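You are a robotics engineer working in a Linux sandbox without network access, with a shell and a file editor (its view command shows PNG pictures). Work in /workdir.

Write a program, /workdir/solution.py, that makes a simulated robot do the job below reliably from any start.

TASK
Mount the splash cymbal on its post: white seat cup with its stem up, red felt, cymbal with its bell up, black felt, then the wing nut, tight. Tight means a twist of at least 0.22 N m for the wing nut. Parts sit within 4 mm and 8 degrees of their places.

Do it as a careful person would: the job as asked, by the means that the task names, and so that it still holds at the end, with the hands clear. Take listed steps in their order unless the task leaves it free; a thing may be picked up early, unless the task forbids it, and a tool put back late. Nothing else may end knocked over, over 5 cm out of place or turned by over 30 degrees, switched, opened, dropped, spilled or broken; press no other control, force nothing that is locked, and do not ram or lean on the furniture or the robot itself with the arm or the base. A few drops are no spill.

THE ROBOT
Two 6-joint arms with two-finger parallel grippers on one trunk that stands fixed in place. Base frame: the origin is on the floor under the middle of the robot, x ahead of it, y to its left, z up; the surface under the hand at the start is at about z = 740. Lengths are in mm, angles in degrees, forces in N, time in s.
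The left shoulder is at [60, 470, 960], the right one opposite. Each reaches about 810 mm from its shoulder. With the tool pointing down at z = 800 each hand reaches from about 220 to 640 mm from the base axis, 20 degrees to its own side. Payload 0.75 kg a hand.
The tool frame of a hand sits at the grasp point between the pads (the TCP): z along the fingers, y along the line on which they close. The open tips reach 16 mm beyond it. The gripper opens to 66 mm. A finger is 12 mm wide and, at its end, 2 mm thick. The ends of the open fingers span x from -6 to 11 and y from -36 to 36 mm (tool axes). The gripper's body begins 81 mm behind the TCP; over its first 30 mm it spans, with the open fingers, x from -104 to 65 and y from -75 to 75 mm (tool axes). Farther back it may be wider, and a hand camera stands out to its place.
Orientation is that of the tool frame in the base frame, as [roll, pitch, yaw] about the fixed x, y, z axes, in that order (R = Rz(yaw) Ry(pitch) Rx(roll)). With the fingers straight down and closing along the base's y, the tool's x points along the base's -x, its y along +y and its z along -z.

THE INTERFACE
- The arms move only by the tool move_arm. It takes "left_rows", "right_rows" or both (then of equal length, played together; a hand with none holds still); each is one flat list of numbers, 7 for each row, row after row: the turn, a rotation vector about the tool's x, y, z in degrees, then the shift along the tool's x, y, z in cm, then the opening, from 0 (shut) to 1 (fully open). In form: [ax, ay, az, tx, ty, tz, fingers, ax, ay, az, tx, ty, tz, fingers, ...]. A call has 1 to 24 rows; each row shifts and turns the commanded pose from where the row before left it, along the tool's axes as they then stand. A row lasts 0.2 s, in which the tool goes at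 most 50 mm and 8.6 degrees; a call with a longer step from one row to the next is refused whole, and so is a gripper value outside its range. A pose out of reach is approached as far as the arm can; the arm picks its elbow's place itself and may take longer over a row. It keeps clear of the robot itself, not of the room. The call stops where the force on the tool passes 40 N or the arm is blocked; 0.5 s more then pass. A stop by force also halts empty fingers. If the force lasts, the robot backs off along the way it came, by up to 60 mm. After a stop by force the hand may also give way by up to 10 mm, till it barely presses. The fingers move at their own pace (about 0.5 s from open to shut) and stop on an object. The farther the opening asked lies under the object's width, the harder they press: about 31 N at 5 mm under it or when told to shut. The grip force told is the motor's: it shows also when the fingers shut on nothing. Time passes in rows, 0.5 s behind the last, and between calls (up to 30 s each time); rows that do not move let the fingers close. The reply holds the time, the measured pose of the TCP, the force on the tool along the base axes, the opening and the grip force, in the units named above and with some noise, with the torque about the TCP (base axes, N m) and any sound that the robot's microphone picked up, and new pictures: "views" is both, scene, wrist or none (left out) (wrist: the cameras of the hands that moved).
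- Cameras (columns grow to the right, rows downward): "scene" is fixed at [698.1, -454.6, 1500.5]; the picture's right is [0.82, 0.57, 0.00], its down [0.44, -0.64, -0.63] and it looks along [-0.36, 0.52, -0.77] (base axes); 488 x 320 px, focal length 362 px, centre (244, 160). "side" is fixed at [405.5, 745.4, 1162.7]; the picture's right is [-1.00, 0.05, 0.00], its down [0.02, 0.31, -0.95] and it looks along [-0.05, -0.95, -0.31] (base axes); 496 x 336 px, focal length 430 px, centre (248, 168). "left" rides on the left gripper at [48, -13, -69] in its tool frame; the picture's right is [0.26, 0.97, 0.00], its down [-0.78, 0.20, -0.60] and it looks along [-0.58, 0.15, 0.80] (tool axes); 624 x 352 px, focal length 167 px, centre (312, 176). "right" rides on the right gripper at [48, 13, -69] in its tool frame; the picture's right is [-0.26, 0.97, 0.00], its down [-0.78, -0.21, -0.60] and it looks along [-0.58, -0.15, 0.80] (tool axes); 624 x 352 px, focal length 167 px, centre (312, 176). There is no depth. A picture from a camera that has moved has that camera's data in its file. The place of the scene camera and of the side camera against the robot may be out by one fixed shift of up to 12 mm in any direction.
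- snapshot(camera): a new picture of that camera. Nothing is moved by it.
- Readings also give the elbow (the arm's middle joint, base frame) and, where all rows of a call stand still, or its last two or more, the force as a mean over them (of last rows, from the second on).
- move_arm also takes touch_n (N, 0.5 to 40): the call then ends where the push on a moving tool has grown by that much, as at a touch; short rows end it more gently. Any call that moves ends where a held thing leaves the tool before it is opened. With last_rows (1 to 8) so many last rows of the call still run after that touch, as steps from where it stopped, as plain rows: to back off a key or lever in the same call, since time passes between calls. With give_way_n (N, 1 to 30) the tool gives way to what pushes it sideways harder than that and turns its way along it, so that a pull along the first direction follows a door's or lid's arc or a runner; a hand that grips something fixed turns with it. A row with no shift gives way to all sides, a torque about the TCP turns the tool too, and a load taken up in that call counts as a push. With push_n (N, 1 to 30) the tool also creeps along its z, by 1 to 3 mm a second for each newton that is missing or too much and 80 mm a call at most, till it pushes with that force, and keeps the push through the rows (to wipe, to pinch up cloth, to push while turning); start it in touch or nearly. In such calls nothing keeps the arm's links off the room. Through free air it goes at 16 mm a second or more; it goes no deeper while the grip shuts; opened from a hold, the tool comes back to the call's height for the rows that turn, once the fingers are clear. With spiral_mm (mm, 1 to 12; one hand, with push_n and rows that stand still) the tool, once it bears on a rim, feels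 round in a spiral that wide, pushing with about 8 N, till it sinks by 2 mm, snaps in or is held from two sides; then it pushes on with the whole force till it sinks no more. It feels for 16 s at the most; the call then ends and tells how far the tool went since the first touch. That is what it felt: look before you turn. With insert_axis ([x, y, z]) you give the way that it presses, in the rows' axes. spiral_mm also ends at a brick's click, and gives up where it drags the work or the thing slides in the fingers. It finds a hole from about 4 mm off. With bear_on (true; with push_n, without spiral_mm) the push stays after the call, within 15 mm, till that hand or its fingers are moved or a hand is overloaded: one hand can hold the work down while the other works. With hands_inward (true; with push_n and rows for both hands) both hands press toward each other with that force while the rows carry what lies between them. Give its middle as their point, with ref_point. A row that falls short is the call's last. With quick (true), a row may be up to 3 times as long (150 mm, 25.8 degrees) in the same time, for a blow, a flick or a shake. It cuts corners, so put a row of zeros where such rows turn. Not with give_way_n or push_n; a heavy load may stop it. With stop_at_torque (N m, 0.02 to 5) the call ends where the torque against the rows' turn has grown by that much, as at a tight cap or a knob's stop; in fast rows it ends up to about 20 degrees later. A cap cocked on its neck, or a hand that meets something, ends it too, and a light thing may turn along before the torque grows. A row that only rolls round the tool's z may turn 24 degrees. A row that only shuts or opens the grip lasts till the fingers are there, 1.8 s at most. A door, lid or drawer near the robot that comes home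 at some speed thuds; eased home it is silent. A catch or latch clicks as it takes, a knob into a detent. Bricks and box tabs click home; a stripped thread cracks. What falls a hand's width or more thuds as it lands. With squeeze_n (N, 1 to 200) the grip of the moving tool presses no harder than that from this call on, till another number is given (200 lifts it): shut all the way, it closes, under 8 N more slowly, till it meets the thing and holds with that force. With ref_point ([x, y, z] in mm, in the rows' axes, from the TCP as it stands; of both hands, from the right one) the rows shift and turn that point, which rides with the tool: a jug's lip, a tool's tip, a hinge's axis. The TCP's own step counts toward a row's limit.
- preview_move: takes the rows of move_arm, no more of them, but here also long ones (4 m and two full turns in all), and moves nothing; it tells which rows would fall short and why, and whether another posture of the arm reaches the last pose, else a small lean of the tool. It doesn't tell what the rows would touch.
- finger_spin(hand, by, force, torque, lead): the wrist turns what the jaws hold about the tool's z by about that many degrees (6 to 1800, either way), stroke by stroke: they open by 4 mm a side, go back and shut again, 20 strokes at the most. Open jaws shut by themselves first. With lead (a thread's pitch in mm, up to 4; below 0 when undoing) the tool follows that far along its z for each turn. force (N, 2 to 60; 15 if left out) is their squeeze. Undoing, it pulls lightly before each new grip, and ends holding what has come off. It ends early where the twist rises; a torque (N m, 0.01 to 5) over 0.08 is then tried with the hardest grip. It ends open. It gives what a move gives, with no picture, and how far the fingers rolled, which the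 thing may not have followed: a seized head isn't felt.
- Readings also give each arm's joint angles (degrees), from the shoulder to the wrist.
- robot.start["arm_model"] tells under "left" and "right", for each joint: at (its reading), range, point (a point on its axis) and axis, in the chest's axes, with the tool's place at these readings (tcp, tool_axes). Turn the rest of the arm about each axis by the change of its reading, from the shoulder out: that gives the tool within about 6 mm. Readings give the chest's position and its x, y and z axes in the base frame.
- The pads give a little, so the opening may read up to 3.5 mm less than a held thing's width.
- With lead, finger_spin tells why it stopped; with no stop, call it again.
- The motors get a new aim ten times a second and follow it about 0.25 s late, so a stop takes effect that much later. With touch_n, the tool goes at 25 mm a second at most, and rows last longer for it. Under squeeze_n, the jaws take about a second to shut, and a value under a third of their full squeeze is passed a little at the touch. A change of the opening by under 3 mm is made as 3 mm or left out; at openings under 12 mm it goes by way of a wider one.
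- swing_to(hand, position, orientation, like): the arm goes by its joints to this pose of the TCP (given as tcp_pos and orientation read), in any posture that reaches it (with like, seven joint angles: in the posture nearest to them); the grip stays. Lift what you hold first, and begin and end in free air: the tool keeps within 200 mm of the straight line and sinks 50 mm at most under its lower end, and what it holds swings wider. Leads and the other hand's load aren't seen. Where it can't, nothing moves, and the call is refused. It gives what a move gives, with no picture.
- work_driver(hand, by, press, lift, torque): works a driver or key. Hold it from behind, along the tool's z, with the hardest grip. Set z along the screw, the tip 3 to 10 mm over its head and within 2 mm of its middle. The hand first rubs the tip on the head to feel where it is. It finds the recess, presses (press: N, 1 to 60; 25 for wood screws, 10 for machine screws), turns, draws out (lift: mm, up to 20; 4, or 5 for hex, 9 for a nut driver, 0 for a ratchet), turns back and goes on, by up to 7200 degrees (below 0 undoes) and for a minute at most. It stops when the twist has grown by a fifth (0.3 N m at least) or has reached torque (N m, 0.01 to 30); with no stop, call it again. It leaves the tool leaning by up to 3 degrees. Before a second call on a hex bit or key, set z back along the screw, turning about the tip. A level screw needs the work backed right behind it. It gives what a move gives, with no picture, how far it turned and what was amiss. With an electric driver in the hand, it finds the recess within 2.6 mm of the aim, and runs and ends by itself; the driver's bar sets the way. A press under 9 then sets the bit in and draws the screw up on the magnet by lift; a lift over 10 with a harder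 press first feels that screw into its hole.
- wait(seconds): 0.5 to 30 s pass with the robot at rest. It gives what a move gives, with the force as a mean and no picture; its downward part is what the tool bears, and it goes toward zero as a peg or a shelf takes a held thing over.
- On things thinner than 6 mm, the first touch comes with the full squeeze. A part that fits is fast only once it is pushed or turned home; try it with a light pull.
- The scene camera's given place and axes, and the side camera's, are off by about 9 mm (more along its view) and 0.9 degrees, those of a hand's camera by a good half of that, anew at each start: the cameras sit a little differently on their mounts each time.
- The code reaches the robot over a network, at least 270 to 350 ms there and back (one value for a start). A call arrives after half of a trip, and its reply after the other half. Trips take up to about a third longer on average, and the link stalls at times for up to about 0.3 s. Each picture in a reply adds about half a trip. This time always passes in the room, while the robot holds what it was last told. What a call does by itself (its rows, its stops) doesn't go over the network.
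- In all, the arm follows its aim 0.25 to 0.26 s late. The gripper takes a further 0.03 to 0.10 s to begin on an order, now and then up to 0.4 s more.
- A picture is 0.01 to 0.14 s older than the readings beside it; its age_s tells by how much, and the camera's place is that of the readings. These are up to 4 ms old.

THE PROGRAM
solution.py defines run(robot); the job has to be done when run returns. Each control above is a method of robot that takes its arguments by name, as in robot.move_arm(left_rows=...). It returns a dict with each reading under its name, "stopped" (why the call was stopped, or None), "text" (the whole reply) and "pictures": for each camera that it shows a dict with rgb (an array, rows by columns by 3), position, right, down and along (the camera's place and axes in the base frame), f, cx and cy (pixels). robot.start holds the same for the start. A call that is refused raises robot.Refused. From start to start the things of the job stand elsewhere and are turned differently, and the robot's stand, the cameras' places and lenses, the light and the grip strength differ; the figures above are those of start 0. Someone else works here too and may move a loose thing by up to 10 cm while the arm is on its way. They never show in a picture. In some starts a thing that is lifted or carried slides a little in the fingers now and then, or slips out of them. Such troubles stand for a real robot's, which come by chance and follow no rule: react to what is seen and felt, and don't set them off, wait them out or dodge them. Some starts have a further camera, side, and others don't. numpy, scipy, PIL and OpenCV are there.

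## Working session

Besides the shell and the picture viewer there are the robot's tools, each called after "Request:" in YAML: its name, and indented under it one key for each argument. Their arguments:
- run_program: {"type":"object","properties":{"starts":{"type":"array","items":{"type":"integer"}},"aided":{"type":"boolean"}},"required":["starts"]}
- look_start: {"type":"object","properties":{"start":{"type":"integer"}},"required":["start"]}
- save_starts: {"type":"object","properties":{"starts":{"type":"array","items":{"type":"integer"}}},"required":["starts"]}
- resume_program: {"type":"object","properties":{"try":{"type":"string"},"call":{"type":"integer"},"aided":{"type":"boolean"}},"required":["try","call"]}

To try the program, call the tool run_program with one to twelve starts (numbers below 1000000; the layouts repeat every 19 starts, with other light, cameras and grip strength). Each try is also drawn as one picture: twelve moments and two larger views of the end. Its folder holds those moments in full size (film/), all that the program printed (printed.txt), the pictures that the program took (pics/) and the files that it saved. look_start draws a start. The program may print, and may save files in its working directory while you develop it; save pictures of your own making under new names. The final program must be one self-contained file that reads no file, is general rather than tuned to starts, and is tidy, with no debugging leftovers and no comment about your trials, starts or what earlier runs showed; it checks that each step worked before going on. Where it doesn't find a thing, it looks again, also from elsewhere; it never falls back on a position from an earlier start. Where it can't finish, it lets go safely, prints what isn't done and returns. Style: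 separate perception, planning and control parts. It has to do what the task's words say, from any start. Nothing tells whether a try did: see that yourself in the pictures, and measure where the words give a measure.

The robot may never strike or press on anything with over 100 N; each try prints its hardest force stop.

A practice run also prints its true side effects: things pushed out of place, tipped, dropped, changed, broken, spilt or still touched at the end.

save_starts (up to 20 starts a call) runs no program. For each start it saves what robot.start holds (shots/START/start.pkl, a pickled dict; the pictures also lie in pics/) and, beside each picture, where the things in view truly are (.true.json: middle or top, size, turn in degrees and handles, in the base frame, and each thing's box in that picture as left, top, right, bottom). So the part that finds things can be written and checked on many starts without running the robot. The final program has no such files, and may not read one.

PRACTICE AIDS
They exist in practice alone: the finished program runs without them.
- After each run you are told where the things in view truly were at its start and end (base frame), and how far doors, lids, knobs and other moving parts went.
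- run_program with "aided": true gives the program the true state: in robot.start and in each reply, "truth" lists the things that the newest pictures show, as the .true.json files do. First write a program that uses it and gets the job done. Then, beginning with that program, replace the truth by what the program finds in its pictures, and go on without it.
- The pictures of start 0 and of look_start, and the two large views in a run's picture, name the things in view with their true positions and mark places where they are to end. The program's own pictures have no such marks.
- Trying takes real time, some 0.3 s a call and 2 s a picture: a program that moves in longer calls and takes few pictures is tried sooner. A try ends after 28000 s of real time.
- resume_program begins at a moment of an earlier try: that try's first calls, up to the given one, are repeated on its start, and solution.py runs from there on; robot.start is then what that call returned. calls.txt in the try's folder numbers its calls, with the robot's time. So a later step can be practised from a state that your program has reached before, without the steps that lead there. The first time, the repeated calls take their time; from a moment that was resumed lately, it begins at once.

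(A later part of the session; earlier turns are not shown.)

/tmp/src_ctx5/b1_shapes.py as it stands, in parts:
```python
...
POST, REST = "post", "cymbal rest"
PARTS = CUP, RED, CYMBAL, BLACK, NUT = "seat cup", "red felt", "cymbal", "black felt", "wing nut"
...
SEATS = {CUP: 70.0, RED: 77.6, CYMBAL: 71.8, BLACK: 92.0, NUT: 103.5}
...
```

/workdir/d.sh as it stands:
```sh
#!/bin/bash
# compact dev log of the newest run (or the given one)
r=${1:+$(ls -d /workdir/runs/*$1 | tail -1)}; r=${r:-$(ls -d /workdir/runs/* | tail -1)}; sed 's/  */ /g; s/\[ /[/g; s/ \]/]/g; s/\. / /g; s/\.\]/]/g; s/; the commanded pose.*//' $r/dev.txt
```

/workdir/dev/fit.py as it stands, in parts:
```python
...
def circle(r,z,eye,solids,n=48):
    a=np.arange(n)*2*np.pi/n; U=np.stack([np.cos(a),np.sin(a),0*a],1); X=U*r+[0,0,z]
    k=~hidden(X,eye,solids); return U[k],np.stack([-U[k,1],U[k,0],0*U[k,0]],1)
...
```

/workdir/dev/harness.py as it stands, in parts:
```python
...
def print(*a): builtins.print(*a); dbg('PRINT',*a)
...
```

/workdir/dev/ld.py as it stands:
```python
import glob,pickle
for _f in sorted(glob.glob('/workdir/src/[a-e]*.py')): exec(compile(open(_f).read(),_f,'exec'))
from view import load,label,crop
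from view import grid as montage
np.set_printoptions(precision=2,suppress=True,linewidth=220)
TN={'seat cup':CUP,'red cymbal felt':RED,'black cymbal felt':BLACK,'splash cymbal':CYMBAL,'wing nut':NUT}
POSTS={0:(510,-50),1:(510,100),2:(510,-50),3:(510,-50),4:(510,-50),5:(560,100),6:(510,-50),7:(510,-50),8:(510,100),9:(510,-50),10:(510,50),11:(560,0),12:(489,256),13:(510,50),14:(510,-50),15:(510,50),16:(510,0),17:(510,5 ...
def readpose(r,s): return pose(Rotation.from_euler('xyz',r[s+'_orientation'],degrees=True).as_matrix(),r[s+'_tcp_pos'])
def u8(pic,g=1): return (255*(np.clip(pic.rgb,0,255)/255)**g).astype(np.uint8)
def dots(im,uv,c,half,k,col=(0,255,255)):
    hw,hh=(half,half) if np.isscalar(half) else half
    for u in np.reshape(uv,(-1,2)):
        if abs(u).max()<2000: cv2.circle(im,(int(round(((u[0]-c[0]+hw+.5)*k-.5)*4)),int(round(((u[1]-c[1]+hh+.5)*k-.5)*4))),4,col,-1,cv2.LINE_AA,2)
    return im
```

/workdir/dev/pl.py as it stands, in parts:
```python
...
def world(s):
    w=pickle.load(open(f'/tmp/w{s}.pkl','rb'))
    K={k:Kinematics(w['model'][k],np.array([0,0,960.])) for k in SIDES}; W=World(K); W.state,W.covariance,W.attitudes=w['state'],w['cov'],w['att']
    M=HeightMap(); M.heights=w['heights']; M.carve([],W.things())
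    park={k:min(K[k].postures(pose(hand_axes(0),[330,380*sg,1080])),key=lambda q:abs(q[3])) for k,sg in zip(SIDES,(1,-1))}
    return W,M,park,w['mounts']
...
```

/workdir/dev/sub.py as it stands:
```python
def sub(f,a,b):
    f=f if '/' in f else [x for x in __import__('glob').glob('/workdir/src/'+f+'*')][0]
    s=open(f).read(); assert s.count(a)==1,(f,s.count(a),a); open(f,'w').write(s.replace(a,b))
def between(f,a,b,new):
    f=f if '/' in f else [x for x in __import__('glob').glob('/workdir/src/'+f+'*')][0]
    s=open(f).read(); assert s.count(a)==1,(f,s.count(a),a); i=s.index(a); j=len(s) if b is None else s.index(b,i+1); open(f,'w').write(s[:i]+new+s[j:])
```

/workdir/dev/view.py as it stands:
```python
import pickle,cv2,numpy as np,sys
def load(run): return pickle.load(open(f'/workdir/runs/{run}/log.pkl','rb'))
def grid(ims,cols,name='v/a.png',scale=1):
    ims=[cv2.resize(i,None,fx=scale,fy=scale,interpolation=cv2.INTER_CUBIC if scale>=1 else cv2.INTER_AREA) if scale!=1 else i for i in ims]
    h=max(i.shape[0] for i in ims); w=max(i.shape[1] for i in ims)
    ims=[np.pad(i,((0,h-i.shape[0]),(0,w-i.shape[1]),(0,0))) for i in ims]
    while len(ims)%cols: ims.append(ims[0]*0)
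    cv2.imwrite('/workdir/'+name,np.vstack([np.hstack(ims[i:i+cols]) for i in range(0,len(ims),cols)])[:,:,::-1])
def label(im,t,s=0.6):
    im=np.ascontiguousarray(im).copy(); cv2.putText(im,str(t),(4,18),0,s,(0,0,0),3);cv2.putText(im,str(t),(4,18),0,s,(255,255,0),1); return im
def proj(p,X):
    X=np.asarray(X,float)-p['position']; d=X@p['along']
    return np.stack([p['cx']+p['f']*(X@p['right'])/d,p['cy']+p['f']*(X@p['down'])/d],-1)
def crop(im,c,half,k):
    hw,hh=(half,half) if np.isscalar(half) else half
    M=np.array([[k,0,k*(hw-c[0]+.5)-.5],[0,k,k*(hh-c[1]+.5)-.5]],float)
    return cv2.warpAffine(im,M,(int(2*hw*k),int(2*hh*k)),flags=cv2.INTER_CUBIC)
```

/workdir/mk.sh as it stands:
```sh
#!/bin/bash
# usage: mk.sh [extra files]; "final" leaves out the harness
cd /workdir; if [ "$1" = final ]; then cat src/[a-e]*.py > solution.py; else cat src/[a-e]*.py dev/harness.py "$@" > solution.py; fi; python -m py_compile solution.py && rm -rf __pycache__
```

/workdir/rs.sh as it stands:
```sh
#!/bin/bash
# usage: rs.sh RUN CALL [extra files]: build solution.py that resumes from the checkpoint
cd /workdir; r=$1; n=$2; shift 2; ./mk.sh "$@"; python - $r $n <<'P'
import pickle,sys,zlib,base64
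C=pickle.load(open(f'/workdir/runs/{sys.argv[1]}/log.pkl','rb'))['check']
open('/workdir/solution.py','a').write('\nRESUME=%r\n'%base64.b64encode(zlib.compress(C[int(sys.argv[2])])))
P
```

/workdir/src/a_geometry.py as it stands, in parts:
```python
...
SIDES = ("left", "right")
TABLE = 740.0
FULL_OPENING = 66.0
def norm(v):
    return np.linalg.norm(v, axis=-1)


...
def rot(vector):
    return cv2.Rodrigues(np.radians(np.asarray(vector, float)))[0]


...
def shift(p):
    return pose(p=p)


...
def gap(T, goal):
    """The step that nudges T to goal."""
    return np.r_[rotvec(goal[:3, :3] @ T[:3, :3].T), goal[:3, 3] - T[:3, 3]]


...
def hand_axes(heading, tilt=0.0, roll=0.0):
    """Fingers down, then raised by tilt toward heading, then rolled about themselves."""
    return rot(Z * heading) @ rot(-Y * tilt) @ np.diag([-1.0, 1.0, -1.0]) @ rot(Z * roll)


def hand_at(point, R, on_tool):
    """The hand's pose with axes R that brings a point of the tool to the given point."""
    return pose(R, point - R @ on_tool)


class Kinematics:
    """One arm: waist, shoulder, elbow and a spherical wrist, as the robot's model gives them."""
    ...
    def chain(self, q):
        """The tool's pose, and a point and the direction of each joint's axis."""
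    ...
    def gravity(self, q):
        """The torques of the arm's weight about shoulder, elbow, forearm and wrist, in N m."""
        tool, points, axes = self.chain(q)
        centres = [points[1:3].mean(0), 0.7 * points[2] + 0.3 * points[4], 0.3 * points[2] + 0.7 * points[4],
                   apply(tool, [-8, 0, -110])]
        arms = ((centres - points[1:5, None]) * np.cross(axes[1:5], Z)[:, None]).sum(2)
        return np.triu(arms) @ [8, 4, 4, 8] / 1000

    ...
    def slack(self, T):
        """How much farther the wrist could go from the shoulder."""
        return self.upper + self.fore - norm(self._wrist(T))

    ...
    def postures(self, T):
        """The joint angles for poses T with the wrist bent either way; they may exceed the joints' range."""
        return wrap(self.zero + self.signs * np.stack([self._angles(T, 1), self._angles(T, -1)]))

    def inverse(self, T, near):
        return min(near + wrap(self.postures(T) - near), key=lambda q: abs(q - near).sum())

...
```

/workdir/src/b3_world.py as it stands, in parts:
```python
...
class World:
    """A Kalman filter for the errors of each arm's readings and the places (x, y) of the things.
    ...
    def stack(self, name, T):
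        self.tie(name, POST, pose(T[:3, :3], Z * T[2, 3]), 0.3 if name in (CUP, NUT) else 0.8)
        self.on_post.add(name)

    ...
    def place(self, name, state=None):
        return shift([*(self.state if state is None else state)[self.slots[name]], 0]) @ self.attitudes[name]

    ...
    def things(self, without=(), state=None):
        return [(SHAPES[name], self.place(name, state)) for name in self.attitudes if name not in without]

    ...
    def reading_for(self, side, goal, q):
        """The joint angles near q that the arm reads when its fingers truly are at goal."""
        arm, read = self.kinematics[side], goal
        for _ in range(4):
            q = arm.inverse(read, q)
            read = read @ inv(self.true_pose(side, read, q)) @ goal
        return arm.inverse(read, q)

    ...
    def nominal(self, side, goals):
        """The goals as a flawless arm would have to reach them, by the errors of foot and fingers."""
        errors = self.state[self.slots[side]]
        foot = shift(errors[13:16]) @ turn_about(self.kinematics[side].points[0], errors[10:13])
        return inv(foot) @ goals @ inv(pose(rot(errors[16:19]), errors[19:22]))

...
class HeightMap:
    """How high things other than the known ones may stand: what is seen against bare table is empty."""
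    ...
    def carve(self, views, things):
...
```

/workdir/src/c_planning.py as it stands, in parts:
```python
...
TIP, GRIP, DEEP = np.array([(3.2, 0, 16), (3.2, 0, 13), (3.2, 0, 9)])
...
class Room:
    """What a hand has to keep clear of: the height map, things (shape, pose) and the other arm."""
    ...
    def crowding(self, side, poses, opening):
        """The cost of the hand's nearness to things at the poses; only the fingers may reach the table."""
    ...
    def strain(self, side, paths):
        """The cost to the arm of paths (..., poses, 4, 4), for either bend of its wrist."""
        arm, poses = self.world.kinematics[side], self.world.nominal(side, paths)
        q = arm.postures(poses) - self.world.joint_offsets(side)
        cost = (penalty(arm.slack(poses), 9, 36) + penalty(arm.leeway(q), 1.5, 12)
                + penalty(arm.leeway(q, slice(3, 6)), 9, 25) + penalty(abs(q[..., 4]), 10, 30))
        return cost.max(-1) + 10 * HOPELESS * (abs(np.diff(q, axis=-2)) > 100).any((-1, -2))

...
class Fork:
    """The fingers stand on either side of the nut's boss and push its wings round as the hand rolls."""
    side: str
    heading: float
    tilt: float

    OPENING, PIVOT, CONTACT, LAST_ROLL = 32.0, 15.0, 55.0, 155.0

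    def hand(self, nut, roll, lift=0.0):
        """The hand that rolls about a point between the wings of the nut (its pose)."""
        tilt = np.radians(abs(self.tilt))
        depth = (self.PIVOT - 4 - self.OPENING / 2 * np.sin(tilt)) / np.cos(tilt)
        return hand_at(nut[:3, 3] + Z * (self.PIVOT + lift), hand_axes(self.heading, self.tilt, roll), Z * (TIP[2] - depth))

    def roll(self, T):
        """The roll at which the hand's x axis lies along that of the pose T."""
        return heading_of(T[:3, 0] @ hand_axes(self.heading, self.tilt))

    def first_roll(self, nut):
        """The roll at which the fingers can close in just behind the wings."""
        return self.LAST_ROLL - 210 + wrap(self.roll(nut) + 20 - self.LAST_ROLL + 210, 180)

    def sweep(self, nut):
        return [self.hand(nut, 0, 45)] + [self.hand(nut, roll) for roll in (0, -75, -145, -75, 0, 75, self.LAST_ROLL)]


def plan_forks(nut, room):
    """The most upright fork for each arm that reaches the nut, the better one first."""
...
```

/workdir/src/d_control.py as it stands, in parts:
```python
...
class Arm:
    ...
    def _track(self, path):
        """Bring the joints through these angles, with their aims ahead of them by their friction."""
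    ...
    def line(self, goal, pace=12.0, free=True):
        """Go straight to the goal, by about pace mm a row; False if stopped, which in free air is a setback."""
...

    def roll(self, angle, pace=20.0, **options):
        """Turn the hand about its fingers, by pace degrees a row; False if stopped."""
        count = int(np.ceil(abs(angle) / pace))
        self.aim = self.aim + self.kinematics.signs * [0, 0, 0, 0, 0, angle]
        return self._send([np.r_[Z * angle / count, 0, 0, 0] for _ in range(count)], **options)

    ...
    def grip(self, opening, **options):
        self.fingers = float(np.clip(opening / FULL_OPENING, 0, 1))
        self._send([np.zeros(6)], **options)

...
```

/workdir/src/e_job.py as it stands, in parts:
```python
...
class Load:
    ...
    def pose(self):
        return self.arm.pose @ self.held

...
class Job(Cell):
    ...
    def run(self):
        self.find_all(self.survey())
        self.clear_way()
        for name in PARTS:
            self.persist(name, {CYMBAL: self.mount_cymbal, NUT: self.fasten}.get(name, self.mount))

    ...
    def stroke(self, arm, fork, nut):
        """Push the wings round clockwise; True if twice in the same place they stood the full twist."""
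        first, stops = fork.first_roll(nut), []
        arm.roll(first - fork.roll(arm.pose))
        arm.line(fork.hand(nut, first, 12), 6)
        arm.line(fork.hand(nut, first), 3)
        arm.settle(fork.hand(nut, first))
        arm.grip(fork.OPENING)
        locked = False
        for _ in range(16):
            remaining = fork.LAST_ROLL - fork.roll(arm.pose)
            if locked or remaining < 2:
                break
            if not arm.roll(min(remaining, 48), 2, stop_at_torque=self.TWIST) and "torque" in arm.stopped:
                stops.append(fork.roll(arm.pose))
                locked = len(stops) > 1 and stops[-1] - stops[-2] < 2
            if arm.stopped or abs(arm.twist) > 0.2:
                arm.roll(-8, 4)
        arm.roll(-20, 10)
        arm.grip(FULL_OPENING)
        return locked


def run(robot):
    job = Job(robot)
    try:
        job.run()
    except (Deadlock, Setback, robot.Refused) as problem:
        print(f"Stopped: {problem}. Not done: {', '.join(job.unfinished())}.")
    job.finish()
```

```bash
cd /workdir; cat > dev/j1.py <<'E'
from ld import *
import sys
L=load(sys.argv[1]); side=sys.argv[2]; a,b=map(int,sys.argv[3:5]); n0=int(sys.argv[5]) if len(sys.argv)>5 else 0
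K=Kinematics(L['model'][side],np.array([0,0,960.])); cmd=None
for i,(name,k,r) in enumerate(L['calls']):
    n=i+1+n0
    if name=='swing_to' and k['hand']==side: cmd=pose(Rotation.from_euler('xyz',k['orientation'],degrees=True).as_matrix(),k['position'])
    elif name=='move_arm' and side+'_rows' in k and cmd is not None:
        for row in np.reshape(k[side+'_rows'],(-1,7)): cmd=cmd@pose(rot(row[:3]),row[3:6]*10)
    else: continue
    T=readpose(r,side); q=K.inverse(T,np.array(r[side+'_joint angles'])[K.JOINTS])
    if r.get('stopped'): cmd=T
    if a<=n<=b:
        aim=K.inverse(cmd,q); g=K.gravity(q); sag=np.array([0,0.15+0.17*g[0],0.1*g[1],0,0,0]); fr=np.array([0.17,0.6+0.075*abs(g[0]),0.45,0.2,0.25,0.22])
        print(n,name[:4],len(k.get(side+'_rows',[]))//7,T[:3,3].round(1),'q',q[:3].round(2),'lead',((aim+sag-q)/fr).round(1),'op',r[side+'_opening'],'F',r[side+'_contact_force'],round(r[side+'_ft_torque'][2],2),'STOP' if r.get('stopped') else '')
E
cd dev; python j1.py 033_start1 left 280 295 176; python j1.py 033_start1 left 371 383 176
```

```text
280 move 1 [510.7 103.3 865.3] q [39.55 44.99 58.14] lead [ 0.9  0.6  0.5  0.1 -1.   1.9] op 66.0 F [-1.9, 1.4, -0.5] -0.01 
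282 move 10 [510.7 102.9 864.2] q [39.59 44.91 58.52] lead [ 0.5  0.7 -0.3  0.7  1.2  3.4] op 66.0 F [1.3, -0.9, 0.6] 0.0 
283 move 4 [510.8 100.8 881.6] q [39.62 44.36 56.15] lead [ 0.5 -1.4  0.1  0.6 -0.9  0.4] op 66.0 F [0.5, -1.1, -1.8] 0.02 
284 move 4 [511.9 100.2 878.2] q [39.63 44.08 57.45] lead [-0.1 -0.7  1.9 -0.8 -2.4 -0.1] op 66.0 F [4.8, -4.5, 1.0] 0.01 
285 move 6 [510.1 102.4 862.8] q [39.63 44.89 58.84] lead [-0.7 -1.2  0.7 -0.4  0.5 -0.2] op 66.0 F [5.8, -4.1, -0.9] -0.03 
286 move 6 [510.1 102.3 871.6] q [39.6  44.16 58.52] lead [-0.7 -1.1  0.2 -0.6  0.4 -0.2] op 66.0 F [6.2, -4.2, -0.4] 0.02 
287 move 1 [510.4 102.7 871.9] q [39.58 44.09 58.61] lead [-0.6 -1.1 -0.  -0.2  0.7 -0.2] op 31.9 F [4.0, -3.8, -0.4] -0.01 
288 move 24 [511.7 103.4 874. ] q [39.51 43.83 58.72] lead [-0.2 -0.9 -0.4  0.9  1.7 -2.8] op 31.9 F [2.5, -2.5, -0.8] 0.06 
289 move 24 [509.5 100.8 876.3] q [39.71 43.66 58.58] lead [-1.3 -0.7 -0.1 -1.4  0.7 -1.5] op 32.2 F [3.4, -5.1, -0.9] 0.02 
290 move 24 [508.9 100.8 876.7] q [39.78 43.54 58.73] lead [-1.7 -0.6 -0.4 -1.   0.7 -2. ] op 32.1 F [-0.4, -1.7, -1.2] 0.04 
291 move 24 [510.2 102.5 877.1] q [39.6  43.39 58.94] lead [-0.6 -0.6 -0.8 -0.5  1.3 -2.4] op 32.1 F [4.0, -3.7, 0.1] 0.04 
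292 move 9 [510.6 103.3 878.5] q [39.51 43.33 58.78] lead [-0.1 -0.5 -0.4 -0.6  0.   0.4] op 32.1 F [-3.2, 1.6, -1.7] 0.0 
293 move 2 [511.1 103.3 879. ] q [39.53 43.32 58.7 ] lead [-0.1 -0.5 -0.3  0.1  0.1  2.2] op 31.9 F [-1.9, 0.9, -1.4] 0.02 
294 move 1 [511.5 103.4 879.6] q [39.52 43.36 58.52] lead [-0.1 -0.5  0.2  0.5 -0.5  0.3] op 66.0 F [-2.1, 0.8, -1.6] 0.02 
371 move 10 [510.  102.7 858.1] q [39.55 45.39 58.8 ] lead [ 0.8  0.5 -0.   0.9 -0.   3.4] op 66.0 F [-2.4, 2.9, -0.1] -0.01 
372 move 4 [510.1 100.1 877.3] q [39.78 44.38 56.96] lead [ 1.1 -1.4  0.2 -0.2 -1.2  3. ] op 66.0 F [-0.3, -0.1, -3.1] -0.01 
373 move 4 [511.7 101.3 867.8] q [39.57 44.55 58.58] lead [ 0.3  1.   1.2  0.2 -0.9  2.8] op 66.0 F [0.2, -1.3, 1.6] -0.03 
374 move 1 [511.9 101.8 865.9] q [39.57 44.69 58.69] lead [ 0.4  0.9  1.   0.9 -0.3  0.8] op 31.9 F [-2.1, 1.9, 0.6] 0.0 
375 move 24 [511.1 101.2 863.1] q [39.61 44.92 58.79] lead [ 0.1  0.7  0.7  0.   0.6 -0.3] op 32.2 F [1.9, -2.9, 1.5] 0.04 
376 move 24 [507.  103.4 861.1] q [39.67 45.   58.87] lead [0.  1.3 0.8 0.  0.  0. ] op 33.8 F [-4.3, 2.9, -0.7] 0.04 STOP
377 move 2 [506.8 102.4 860.6] q [39.75 45.06 58.86] lead [-0.5  1.3  0.8 -0.1  0.7  2.4] op 32.1 F [-0.8, 1.1, -1.0] -0.03 
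378 move 24 [514.8 115.9 860.7] q [38.42 44.95 59.  ] lead [ 7.4  1.3  0.5  3.1 -1.4 -2.2] op 31.3 F [-4.2, 11.8, -0.2] 0.15 
379 move 24 [531.  125.7 863.7] q [37.06 44.9  58.77] lead [15.5  1.4  1.1  9.1  5.2 -7.9] op 32.5 F [14.5, 4.7, -0.1] 0.47 
380 move 2 [528.2 124.8 863.9] q [37.21 44.82 58.8 ] lead [14.5  1.4  1.   7.8  3.2 -0.2] op 31.3 F [8.6, 5.8, 1.7] 0.13 
381 move 21 [529.  124.3 866.8] q [37.18 44.79 58.3 ] lead [14.7  1.4  2.2  7.4  1.4 -5.4] op 30.6 F [10.5, 6.9, 2.3] 0.22 
382 move 2 [526.3 124.2 866.6] q [37.34 44.7  58.45] lead [13.8  1.5  1.9  7.2 -0.4  3.8] op 30.1 F [1.4, 11.6, 5.7] 0.03 
383 move 4 [528.3 124.5 867. ] q [37.25 44.55 58.73] lead [14.3  1.6  1.3  8.1  2.4 -3.5] op 30.3 F [7.8, 9.9, 3.6] 0.25 
```

```bash
cd /workdir; python - <<'E'
import sys; sys.path.insert(0,'dev')
from sub import *
sub('d','''    def roll(self, angle''','''    def sink(self, goal):
        """Come down to the goal by shoulder and elbow, so that their friction holds the hand down."""
        q = self.world.reading_for(self.side, goal, self.q)
        self._track([q - [0, back, back, 0, 0, 0] for back in (0.8, 0.8, 0.8, 0.8, 0.6, 0.4, 0.2, 0, 0)])

    def roll(self, angle''')
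between('c','    OPENING, PIVOT, CONTACT','    def roll(self, T)','''    # The roll by which the fingers are past the wings when they touch them, and that at a stroke's end.
    CONTACT, LAST_ROLL = 42.0, 155.0

    @property
    def opening(self):
        return 23.5 + 11 * np.sin(np.radians(self.tilt))

    def hand(self, nut, roll, lift=0.0):
        """The hand that rolls about the top of the boss of the nut (its pose), with its tips near the nut's foot."""
        depth = (11 - self.opening / 2 * np.sin(np.radians(self.tilt))) / np.cos(np.radians(self.tilt))
        return hand_at(nut[:3, 3] + Z * (14 + lift), hand_axes(self.heading, self.tilt, roll), Z * (TIP[2] - depth))

''')
sub('c','self.roll(nut) + 20 - self.LAST_ROLL','self.roll(nut) + 10 - self.LAST_ROLL')
between('e','''        first, stops = fork.first_roll(nut), []''','''def run(robot)''','''        first, stops, locked = fork.first_roll(nut), [], False
        arm.roll(first - fork.roll(arm.pose))
        arm.sink(fork.hand(nut, first))
        arm.grip(fork.opening)
        centred = arm.pose
        for _ in range(12):
            remaining = fork.LAST_ROLL - fork.roll(arm.pose)
            arm.roll(min(remaining, 48), 2, stop_at_torque=self.TWIST)
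            if norm(gap(centred, arm.pose)[3:5]) > 9 or not arm.stopped and remaining < 48:
                break
            if arm.stopped and "torque" in arm.stopped:
                stops.append(fork.roll(arm.pose))
                locked = len(stops) > 1 and abs(stops[-1] - stops[-2]) < 2
            if locked:
                break
            if arm.stopped or abs(arm.twist) > 0.2:
                arm.roll(-8, 4)
        arm.roll(-25, 8)
        arm.grip(FULL_OPENING)
        return locked


''')
E
cat > dev/f1.py <<'E'
from ld import *
L=load('033_start1'); c=pickle.loads(L['check'][200])
K={k:Kinematics(L['model'][k],np.array([0,0,960.])) for k in SIDES}; W=World(K); vars(W).update(c['world'])
M=HeightMap(); M.heights=c['heights'].astype(float); M.carve([],[])
park={k:min(K[k].postures(pose(hand_axes(0),[320,450*sg,1090])),key=lambda q:abs(q[3])) for k,sg in zip(SIDES,(1,-1))}
room=Room(W,M,W.things([NUT,POST,CUP,RED,BLACK]),park); nut=W.place(NUT)
for t in range(0,16,2):
    f=Fork('left',-39,t); P=np.array([f.sweep(nut)]); print(t,room.strain('left',P).min(),room.crowding('left',P,66).round(1),K['left'].slack(W.nominal('left',P)).round()[0,:2])
E
cd dev; python f1.py
```

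```text
0 155.83611373992292 [[  0.5   0.5 304.4   0.1 304.4   0.5   0.    0. ]] [-1. 10.]
2 12.922518380686382 [[  0.1   0.1 304.4   0.3 304.4   0.1   0.    0. ]] [ 6. 16.]
4 2.866639624962633 [[  0.1   0.1 304.4   0.1 304.4   0.1   0.    0. ]] [13. 24.]
6 1.3819928987063306 [[  0.1   0.1 304.4   0.  304.4   0.1   0.    0. ]] [20. 31.]
8 0.9572097833422879 [[ 0.   0.  27.4  0.  27.4  0.   0.   0. ]] [27. 38.]
10 0.9579731410155335 [[0.  0.  8.6 0.  8.6 0.  0.  0. ]] [34. 45.]
12 0.9581769393968387 [[0.  0.  2.9 0.  2.9 0.  0.  0. ]] [41. 52.]
14 0.9578143503000012 [[0.  0.  2.9 0.  2.9 0.  0.  0. ]] [49. 59.]
```

```bash
cd /workdir/dev; ls /tmp/w*.pkl | wc -l; cat > f2.py <<'E'
from pl import *
for s in range(38,57):
    W,M,park,mounts=world(s); P=W.place(POST)
    park={k:min(W.kinematics[k].postures(pose(hand_axes(0),[320,450*sg,1090])),key=lambda q:abs(q[3])) for k,sg in zip(SIDES,(1,-1))}
    for n in PARTS[:4]: W.stack(n,shift([*P[:2,3],TABLE+SEATS[n]]))
    room=Room(W,M,W.things([NUT,POST,CUP,RED,BLACK]),park); nut=shift([*P[:2,3],TABLE+111])
    out=[]
    for f in plan_forks(nut,room):
        Pp=np.array([f.sweep(nut)]); out.append(f'{f.side} t{f.tilt} strain {room.strain(f.side,Pp).min():.1f} crowd {room.crowding(f.side,Pp,66).max():.1f}')
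    print(s%19,P[:2,3].round(),out)
E
python f2.py; cd ..; ./d.sh 033_start1 | grep STEP; ./rs.sh 033_start1 200
```

```text
19
0 [508. -53.] ['right t14 strain 1.0 crowd 0.0']
1 [515.  98.] ['left t9 strain 0.9 crowd 3.3']
2 [515. -53.] ['right t13 strain 1.8 crowd 0.0']
3 [510. -47.] ['right t16 strain 0.7 crowd 0.0', 'left t33 strain 1.4 crowd 0.6']
4 [512. -57.] ['right t14 strain 0.9 crowd 0.0']
5 [558. 100.] ['left t19 strain 0.2 crowd 0.6']
6 [512. -56.] ['right t14 strain 1.5 crowd 0.0']
7 [519. -53.] ['right t17 strain 0.8 crowd 0.0']
8 [517.  98.] ['left t10 strain 0.5 crowd 3.3']
9 [512. -50.] ['right t15 strain 1.2 crowd 0.0', 'left t32 strain 1.5 crowd 0.6']
10 [515.  48.] ['left t19 strain 0.5 crowd 1.7', 'right t33 strain 1.3 crowd 0.6']
11 [571.  -0.] ['right t34 strain 1.1 crowd 0.7', 'left t36 strain 1.6 crowd 0.9']
12 [469. 258.] ['left t0 strain 0.3 crowd 8.6']
13 [510.  47.] ['left t17 strain 1.0 crowd 1.7', 'right t33 strain 1.5 crowd 0.6']
14 [511. -56.] ['right t14 strain 1.4 crowd 0.0']
15 [516.  50.] ['left t20 strain 0.2 crowd 0.6', 'right t35 strain 1.4 crowd 0.8']
16 [511.  -0.] ['right t24 strain 1.1 crowd 0.1', 'left t24 strain 0.8 crowd 0.7']
17 [510.  49.] ['left t16 strain 0.4 crowd 1.7', 'right t34 strain 1.3 crowd 0.7']
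18 [511.  51.] ['left t17 strain 0.4 crowd 1.7', 'right t34 strain 1.3 crowd 0.7']
#176 STEP seat cup mount
#200 STEP turn 
#408 STEP turn 
#453 STEP turn 
```

Request:
resume_program:
  try: "033_start1"
  call: 200
  aided: true

```text
start 1: the program ran to its end; ended at 947 s after 181 calls; force stops 0; side effects: none; picture: runs/034_start1/film.png
truly, at the start (base frame, mm): seat cup middle [379.0, 36.0, 756.0], turned 58.0 degrees; red cymbal felt middle [463.0, 203.0, 746.0], turned -75.0 degrees; splash cymbal middle [469.0, 321.0, 794.0], turned -111.0 degrees; black cymbal felt middle [352.0, -152.0, 746.0], turned -17.0 degrees; wing nut middle [506.0, -117.0, 750.0], turned -67.0 degrees; cymbal rest middle [469.0, 321.0, 775.0], turned -111.0 degrees; amplifier leaflet middle [696.0, 320.0, 873.0], turned 90.0 degrees; brass base plate middle [450.0, -315.0, 761.0], turned -90.0 degrees
truly, at the end (base frame, mm): splash cymbal middle [510.0, 101.0, 822.0], turned -111.0 degrees; black cymbal felt middle [511.0, 100.0, 837.0], turned 78.0 degrees; wing nut middle [510.0, 100.0, 856.0], turned -58.0 degrees; white spacer middle [430.0, -455.0, 747.0], turned -90.0 degrees; cymbal rest middle [469.0, 322.0, 775.0], turned -112.0 degrees; brass base plate middle [450.0, -315.0, 761.0], turned -90.0 degrees; pickup cover middle [555.0, -315.0, 748.0], turned -93.0 degrees
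```

```bash
cd /workdir; ./d.sh | grep -vE " look |match" | cut -c1-230 | head -60
```

```text
#200 STEP seat cup mount
#200 PLAN forks [('left', 11, -39)]
#205 onpost wing nut 0.43 [-0.1 -0.4 7.6] y151 t2 true [510 100 864] y150 t0 z111
#214 stroke l False from -0 47:-0.02 95:-0.06 142:-0.06 155:-0.09 off [2.8 2.1 -5.7]
#215 onpost wing nut 0.54 [0.4 0.5 9.1] y23 t2 true [510 100 864] y23 t0 z111
#222 ! move_arm stopped in row 19 (left hand): the held thing left the tool
#226 stroke l False from -52 -5:-0.01 43:-0.06 91:-0.08 127:-0.02! 154:-0.04 off [2.4 1.3 -6.2]
#227 onpost wing nut 0.46 [0.2 0.6 9.1] y27 t3 true [510 100 863] y-153 t0 z110
#237 stroke l False from -57 -10:-0.06 38:-0.06 86:-0.05 134:-0.07 155:-0.07 off [2.8 0.6 7.2]
#238 onpost wing nut 0.50 [0.8 0.5 8.7] y27 t3 true [510 100 862] y27 t0 z110
#245 ! move_arm stopped in row 22 (left hand): the held thing left the tool
#249 stroke l False from -56 -9:-0.03 40:-0.03 88:-0.10 130:-0.04! 154:-0.06 off [1.7 0.2 5.3]
#250 onpost wing nut 0.50 [0.8 0.6 8.3] y33 t1 true [510 100 862] y-147 t0 z109
#260 stroke l False from -62 -15:-0.03 33:-0.03 81:-0.06 129:-0.04 155:-0.03 off [2 2.8 3.9]
#261 onpost wing nut 0.41 [-0.9 -0.5 4] y32 t2 true [510 100 861] y32 t0 z108
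#271 stroke l False from -61 -14:-0.08 34:-0.01 82:-0.04 130:-0.07 155:-0.07 off [2.9 -0.9 5.1]
#272 onpost wing nut 0.48 [1.1 0.8 7.8] y21 t1 true [510 100 861] y-159 t0 z108
#282 stroke l False from -51 -4:-0.09 44:-0.06 92:-0.09 140:-0.06 155:-0.02 off [3.4 2.1 7.8]
#283 onpost wing nut 0.53 [1.1 0.8 6.9] y30 t1 true [510 100 860] y29 t0 z107
#293 stroke l False from -59 -12:-0.03 36:-0.03 84:-0.07 132:-0.09 155:-0.04 off [2.4 -0.5 6]
#294 onpost wing nut 0.56 [1 0.8 6.3] y25 t1 true [510 100 859] y-155 t0 z107
#304 stroke l False from -55 -8:-0.01 40:-0.01 88:-0.06 137:-0.02 155:-0.05 off [4.5 1.8 4.8]
#305 onpost wing nut 0.56 [0.6 0.6 4.6] y26 t1 true [510 100 859] y26 t0 z106
#312 ! move_arm stopped in row 18 (left hand): the held thing left the tool
#316 stroke l False from -56 -9:-0.04 40:-0.01 88:-0.07 123:-0.00! 154:-0.07 off [-0.1 -0.9 4.5]
#317 onpost wing nut 0.47 [0.5 0.8 4.2] y26 t1 true [510 100 858] y-153 t0 z105
#327 stroke l False from -56 -8:-0.03 40:-0.11 88:-0.05 136:-0.01 155:-0.01 off [4.9 1.4 5.7]
#328 onpost wing nut 0.44 [0.9 0.7 3.4] y27 t3 true [510 100 857] y28 t0 z105
#338 stroke l False from -56 -9:-0.06 39:-0.04 87:-0.09 135:-0.07 155:-0.03 off [2.5 -1.5 7]
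#339 onpost wing nut 0.48 [0.7 0.8 3.5] y25 t0 true [510 100 857] y-155 t0 z104
#349 stroke l False from -55 -8:-0.08 41:-0.03 89:-0.06 137:-0.07 155:-0.00 off [-1.8 -22.1 15.2]
#350 onpost wing nut 0.38 [-0.6 -1.5 -1.1] y103 t4 true [510 100 856] y103 t0 z104
#358 ! move_arm stopped in row 16 (left hand): the torque grew by the amount asked
#359 ! move_arm stopped in row 1 (left hand): the held thing left the tool
#363 stroke l False from -132 -85:0.01 -37:-0.02 11:-0.03 59:-0.01 87:-0.16! 132:-0.12 155:-0.11 off [0.7 0.5 6.1]
#364 onpost wing nut 0.50 [0.8 0.8 3.2] y31 t0 true [510 100 857] y31 t0 z104
#370 ! move_arm stopped in row 23 (left hand): the torque grew by the amount asked
#372 ! move_arm stopped in row 7 (left hand): the torque grew by the amount asked
#374 stroke l True from -61 -13:-0.09 35:-0.03 73:-0.15! 74:-0.16! off [-1.4 -1.3 8.9]
#375 onpost wing nut 0.47 [-0.7 0.4 -0.2] y122 t2 true [510 100 856] y-58 t0 z103
#376 move l [510.3 97.4 933.8] miss [-0.7 -0.9 0.1 1.5 -0.3 12.7] F [-0.5 0.2 -1.9]
#378 route 3
#381 END t 946.7
```

```bash
cd /workdir/dev; python - <<'E'
import re
s=open('j1.py').read()
s=s.replace("cmd=None\n","cmd=None\n",1)
open('j1.py','w').write(s)
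E
python j1.py 034_start1 left 227 238 200; python j1.py 034_start1 left 339 375 200
```

```text
228 move 10 [510.4 103.4 865.8] q [39.57 44.91 58.18] lead [-0.4  1.3  0.3 -0.6  0.5  1.7] op 66.0 F [-2.7, 1.6, -0.7] -0.02 
229 move 10 [512.   99.8 887.1] q [39.57 42.87 58.08] lead [ 0.1  2.1  0.9 -0.6  1.4 -1.4] op 66.0 F [-0.4, 0.5, 0.2] 0.0 
230 move 1 [511.1 101.1 884.2] q [39.55 42.88 58.58] lead [ 0.2  2.1 -0.2 -0.2  2.2 -1.1] op 25.9 F [1.0, -0.9, 1.5] -0.01 
231 move 24 [510.8 101.1 882.4] q [39.6  43.22 58.27] lead [-0.1  1.9  0.4  0.2  1.  -3. ] op 26.6 F [-2.5, 2.3, 1.7] 0.05 
232 move 24 [509.3  99.2 883.6] q [39.78 43.17 58.12] lead [-1.1  1.9  0.7 -0.8  0.3 -4.1] op 25.1 F [-4.3, 1.5, 5.8] 0.04 
233 move 24 [507.7  98.2 882.8] q [39.89 43.21 58.17] lead [-1.7  1.9  0.6 -2.  -0.1 -2.3] op 24.9 F [-2.0, -0.1, 2.1] 0.06 
234 move 24 [508.  100.6 880.5] q [39.78 43.42 58.17] lead [-1.   1.7  0.6 -0.6 -1.5 -1.9] op 24.9 F [-4.6, 2.1, 1.2] 0.07 
235 move 11 [508.5 101.1 880.1] q [39.73 43.41 58.27] lead [-0.7  1.7  0.5 -0.3 -1.  -3.2] op 24.8 F [-6.4, 5.2, -1.1] 0.07 
236 move 4 [511.4 101.9 879.9] q [39.5  43.48 58.24] lead [ 0.6  1.6  0.5 -0.   1.1  2. ] op 24.8 F [1.2, 0.3, 1.9] 0.03 
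237 move 1 [511.3 101.9 879.8] q [39.51 43.53 58.16] lead [ 0.6  1.6  0.7 -0.1  0.7  0.7] op 66.0 F [-1.5, 1.7, -0.7] -0.03 
340 move 10 [509.9 100.  873.4] q [39.73 43.91 58.71] lead [ 0.   1.5  0.9 -0.1 -0.3  2.6] op 65.5 F [-2.9, 1.1, -0.9] 0.01 
341 move 9 [514.1  99.2 880.7] q [39.57 43.48 58.25] lead [-1.   1.8  1.9 -1.3 -0.1 -0.2] op 65.5 F [-2.5, 2.5, 1.6] 0.01 
342 move 1 [513.7 100.1 879. ] q [39.54 43.64 58.23] lead [-0.8  1.7  1.9 -1.1 -0.9 -0.3] op 25.5 F [-1.8, 0.7, 0.5] -0.04 
343 move 24 [513.9 101.4 876.7] q [39.46 43.76 58.42] lead [-0.3  1.6  1.4 -0.7 -0.3 -2.6] op 25.6 F [1.3, -1.0, 4.0] 0.07 
344 move 24 [512.2  97.8 877.9] q [39.76 43.78 58.18] lead [-2.   1.6  1.9 -2.  -0.4 -2.3] op 25.5 F [-1.1, -2.7, 2.5] 0.01 
345 move 24 [508.6  95.8 876. ] q [40.07 43.7  58.67] lead [-3.8  1.7  0.9 -3.3  0.3 -3.1] op 25.5 F [-3.1, -2.1, 1.5] 0.06 
346 move 24 [507.2  95.1 875.2] q [40.21 43.75 58.69] lead [-4.6  1.6  0.9 -3.2 -0.4 -2.5] op 25.2 F [-5.4, -1.3, 1.2] 0.07 
347 move 10 [508.5  95.6 874.7] q [40.19 43.81 58.72] lead [-4.5  1.6  0.8 -1.7  0.6 -3.5] op 25.2 F [-2.1, -1.1, 1.9] 0.0 
348 move 4 [511.2  95.9 876.4] q [40.   43.78 58.5 ] lead [-3.4  1.6  1.3 -1.6  1.6  1.4] op 24.8 F [2.7, -4.4, 5.6] -0.03 
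349 move 1 [506.6  79.4 881.9] q [41.2  43.74 57.8 ] lead [-10.4   1.6   2.9  -6.5   6.4   4.3] op 62.2 F [10.3, -19.3, 0.6] -0.31 
351 move 14 [514.2 101.9 877.7] q [39.37 43.54 58.66] lead [ 0.3  1.8  1.1 -1.3  0.1  3.3] op 66.0 F [-2.4, 2.5, -0.2] -0.02 
352 move 9 [510.8  99.8 876.1] q [39.56 43.77 58.47] lead [ 0.4  1.8  2.3 -0.5 -0.6 -0.4] op 66.0 F [1.2, -0.7, 1.1] 0.0 
353 move 1 [510.6  99.9 875.4] q [39.6  43.8  58.54] lead [ 0.2  1.8  2.2 -0.  -0.5 -0.7] op 25.9 F [-1.0, 1.9, 1.0] -0.02 
354 move 24 [508.4  99.9 872.1] q [39.67 43.88 58.99] lead [-0.3  1.7  1.1 -1.   0.2 -2. ] op 26.1 F [-0.3, 1.3, 0.9] 0.0 
355 move 24 [509.4 101.2 870.6] q [39.51 44.04 58.97] lead [ 0.7  1.6  1.1 -0.9  0.5 -1.4] op 26.2 F [-1.3, 1.6, 0.9] 0.03 
356 move 24 [508.1 100.3 870.9] q [39.66 44.05 58.88] lead [-0.2  1.6  1.2 -1.  -0.4 -1.8] op 25.6 F [-2.3, 1.4, -0.6] 0.04 
357 move 24 [508.1 100.6 869.9] q [39.67 44.11 58.94] lead [-0.2  1.6  1.1 -0.5 -0.1 -2.4] op 25.3 F [0.5, -0.9, 3.5] 0.01 
358 move 24 [508.3 100.9 869.4] q [39.63 44.19 58.89] lead [0.  1.3 0.8 0.  0.  0. ] op 26.2 F [0.3, 0.4, 1.0] 0.15 STOP
359 move 2 [508.  101.5 868.8] q [39.63 44.08 59.2 ] lead [0.  1.3 0.8 0.  0.  0. ] op 24.1 F [-2.8, 3.1, -1.8] 0.01 STOP
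360 move 24 [508.7 102.6 867.9] q [39.51 44.13 59.28] lead [ 0.7  1.2  0.7  0.1  0.2 -0.9] op 24.8 F [-0.2, 1.8, -2.3] 0.11 
361 move 12 [509.9 103.5 869.2] q [39.38 44.12 59.05] lead [ 1.5  1.2  1.2  0.3 -0.7 -0.9] op 24.4 F [-0.4, 1.8, 0.1] 0.1 
362 move 4 [509.1 102.3 868.5] q [39.48 44.17 59.11] lead [ 0.9  1.2  1.1 -0.4 -0.1  4.3] op 24.1 F [0.7, 0.3, -0.1] 0.05 
363 move 1 [509.  102.2 868.5] q [39.51 44.17 59.11] lead [ 0.7  1.2  1.1 -0.  -0.1  2.7] op 65.8 F [-0.2, 1.5, -1.0] 0.04 
365 move 10 [508.5 101.5 869.1] q [39.56 44.06 59.2 ] lead [ 0.3  1.3  0.9 -0.3  0.2  3.8] op 65.8 F [1.0, -1.1, 0.1] 0.0 
366 move 9 [512.9 100.5 882.1] q [39.59 43.25 58.35] lead [ 0.9  2.1  1.4 -0.9  0.5  2.7] op 65.8 F [0.5, -0.1, 1.4] -0.06 
367 move 1 [512.2 101.3 880.1] q [39.59 43.27 58.67] lead [ 1.   2.1  0.7 -0.7  1.   2.5] op 25.9 F [-0.4, 0.3, 2.1] 0.01 
368 move 24 [511.1 100.5 877.1] q [39.71 43.72 58.35] lead [ 0.3  1.7  1.4 -0.9 -0.2 -0.3] op 26.1 F [-1.0, -0.5, 2.0] 0.08 
369 move 24 [509.7  99.  877.3] q [39.87 43.73 58.28] lead [-0.6  1.7  1.5 -1.6 -0.6 -0.1] op 25.3 F [-2.5, 1.8, 2.6] 0.02 
370 move 24 [508.6  98.2 875.4] q [40.   43.86 58.4 ] lead [0.  1.3 0.8 0.  0.  0. ] op 25.9 F [-2.6, 0.8, 1.5] 0.14 STOP
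371 move 2 [508.1  98.7 875.4] q [39.99 43.87 58.36] lead [ 0.   1.3  0.9 -0.  -1.   3.6] op 25.1 F [-2.4, 2.2, -0.2] -0.01 
372 move 24 [508.2  98.7 875.5] q [39.99 43.88 58.32] lead [0.  1.3 0.8 0.  0.  0. ] op 25.9 F [-1.3, 0.3, 0.2] 0.15 STOP
373 move 4 [508.1  98.9 875.7] q [39.99 43.84 58.36] lead [-0.   1.3  0.7  0.2 -0.1  2.5] op 25.1 F [-3.5, 3.4, -0.9] -0.01 
374 move 1 [508.2  98.9 876. ] q [39.99 43.84 58.29] lead [-0.   1.3  0.9  0.3 -0.3  2. ] op 65.8 F [-3.0, 2.7, -0.6] 0.01 
```

```bash
cd /workdir/dev; cat > j2.py <<'E'
from ld import *
import matplotlib; matplotlib.use('Agg')
E
python -c "import matplotlib" 2>&1; cat > j2.py <<'E'
from ld import *
import sys
def series(run,side):
    L=load(run); K=Kinematics(L['model'][side],np.array([0,0,960.])); cmd=None; out=[]; qp=None
    for i,(name,k,r) in enumerate(L['calls']):
        path=[]
        if name=='swing_to' and k['hand']==side: cmd=pose(Rotation.from_euler('xyz',k['orientation'],degrees=True).as_matrix(),k['position']); path=[cmd]
        elif name=='move_arm' and side+'_rows' in k and cmd is not None:
            for row in np.reshape(k[side+'_rows'],(-1,7)): cmd=cmd@pose(rot(row[:3]),row[3:6]*10); path.append(cmd)
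        else: continue
        T=readpose(r,side); q=K.inverse(T,np.array(r[side+'_joint angles'])[K.JOINTS])
        if r.get('stopped') or 'push_n' in k: cmd=T if r.get('stopped') else None; qp=q; continue
        aims=np.array([K.inverse(P,q) for P in path]); _,p,a=K.chain(q)
        tau=(a*(np.cross(T[:3,3]-p,r[side+'_contact_force'])/1000+r[side+'_ft_torque'])).sum(1)
        if qp is not None: out.append(dict(n=i+1,name=name,aims=aims,q=q,qp=qp,g=K.gravity(q),tau=tau,z=T[2,3]))
        qp=q
    return out
if __name__=='__main__':
  S=sum([series(r,s) for r,s in [('034_start1','left'),('033_start1','left'),('029_start6','right'),('029_start2','right'),('029_start4','right'),('029_start1','left')]],[])
  im=np.full((900,1600,3),255,np.uint8)
  for j,y0 in ((1,225),(2,675)):
    for col,(x0,f,sx) in enumerate(((400,lambda s:np.arcsinh((s['q']-s['qp'])[j]/0.3),60),(1200,lambda s:s['tau'][j],40))):
        cv2.line(im,(x0-390,y0),(x0+390,y0),(0,0,0)); cv2.line(im,(x0,y0-220),(x0,y0+220),(0,0,0))
        for k in (-3,-2,-1,1,2,3): cv2.line(im,(x0-390,y0-k*60),(x0+390,y0-k*60),(210,210,210))
        for s in S:
            sag=(0.15+0.17*s['g'][0],0.1*s['g'][1])[j-1]; e=s['aims'][-1][j]+sag-s['q'][j]
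            c=(255,0,0) if s['name']=='swing_to' else (0,0,255) if np.ptp(s['aims'][:,j])>0.05 else (0,170,0)
            cv2.circle(im,(int(x0+f(s)*sx),int(y0-e*60)),2,c,-1)
  cv2.imwrite('/workdir/v/a.png',im)
E
python j2.py
```

```text
Traceback (most recent call last):
  File "<string>", line 1, in <module>
    import matplotlib
ModuleNotFoundError: No module named 'matplotlib'
```

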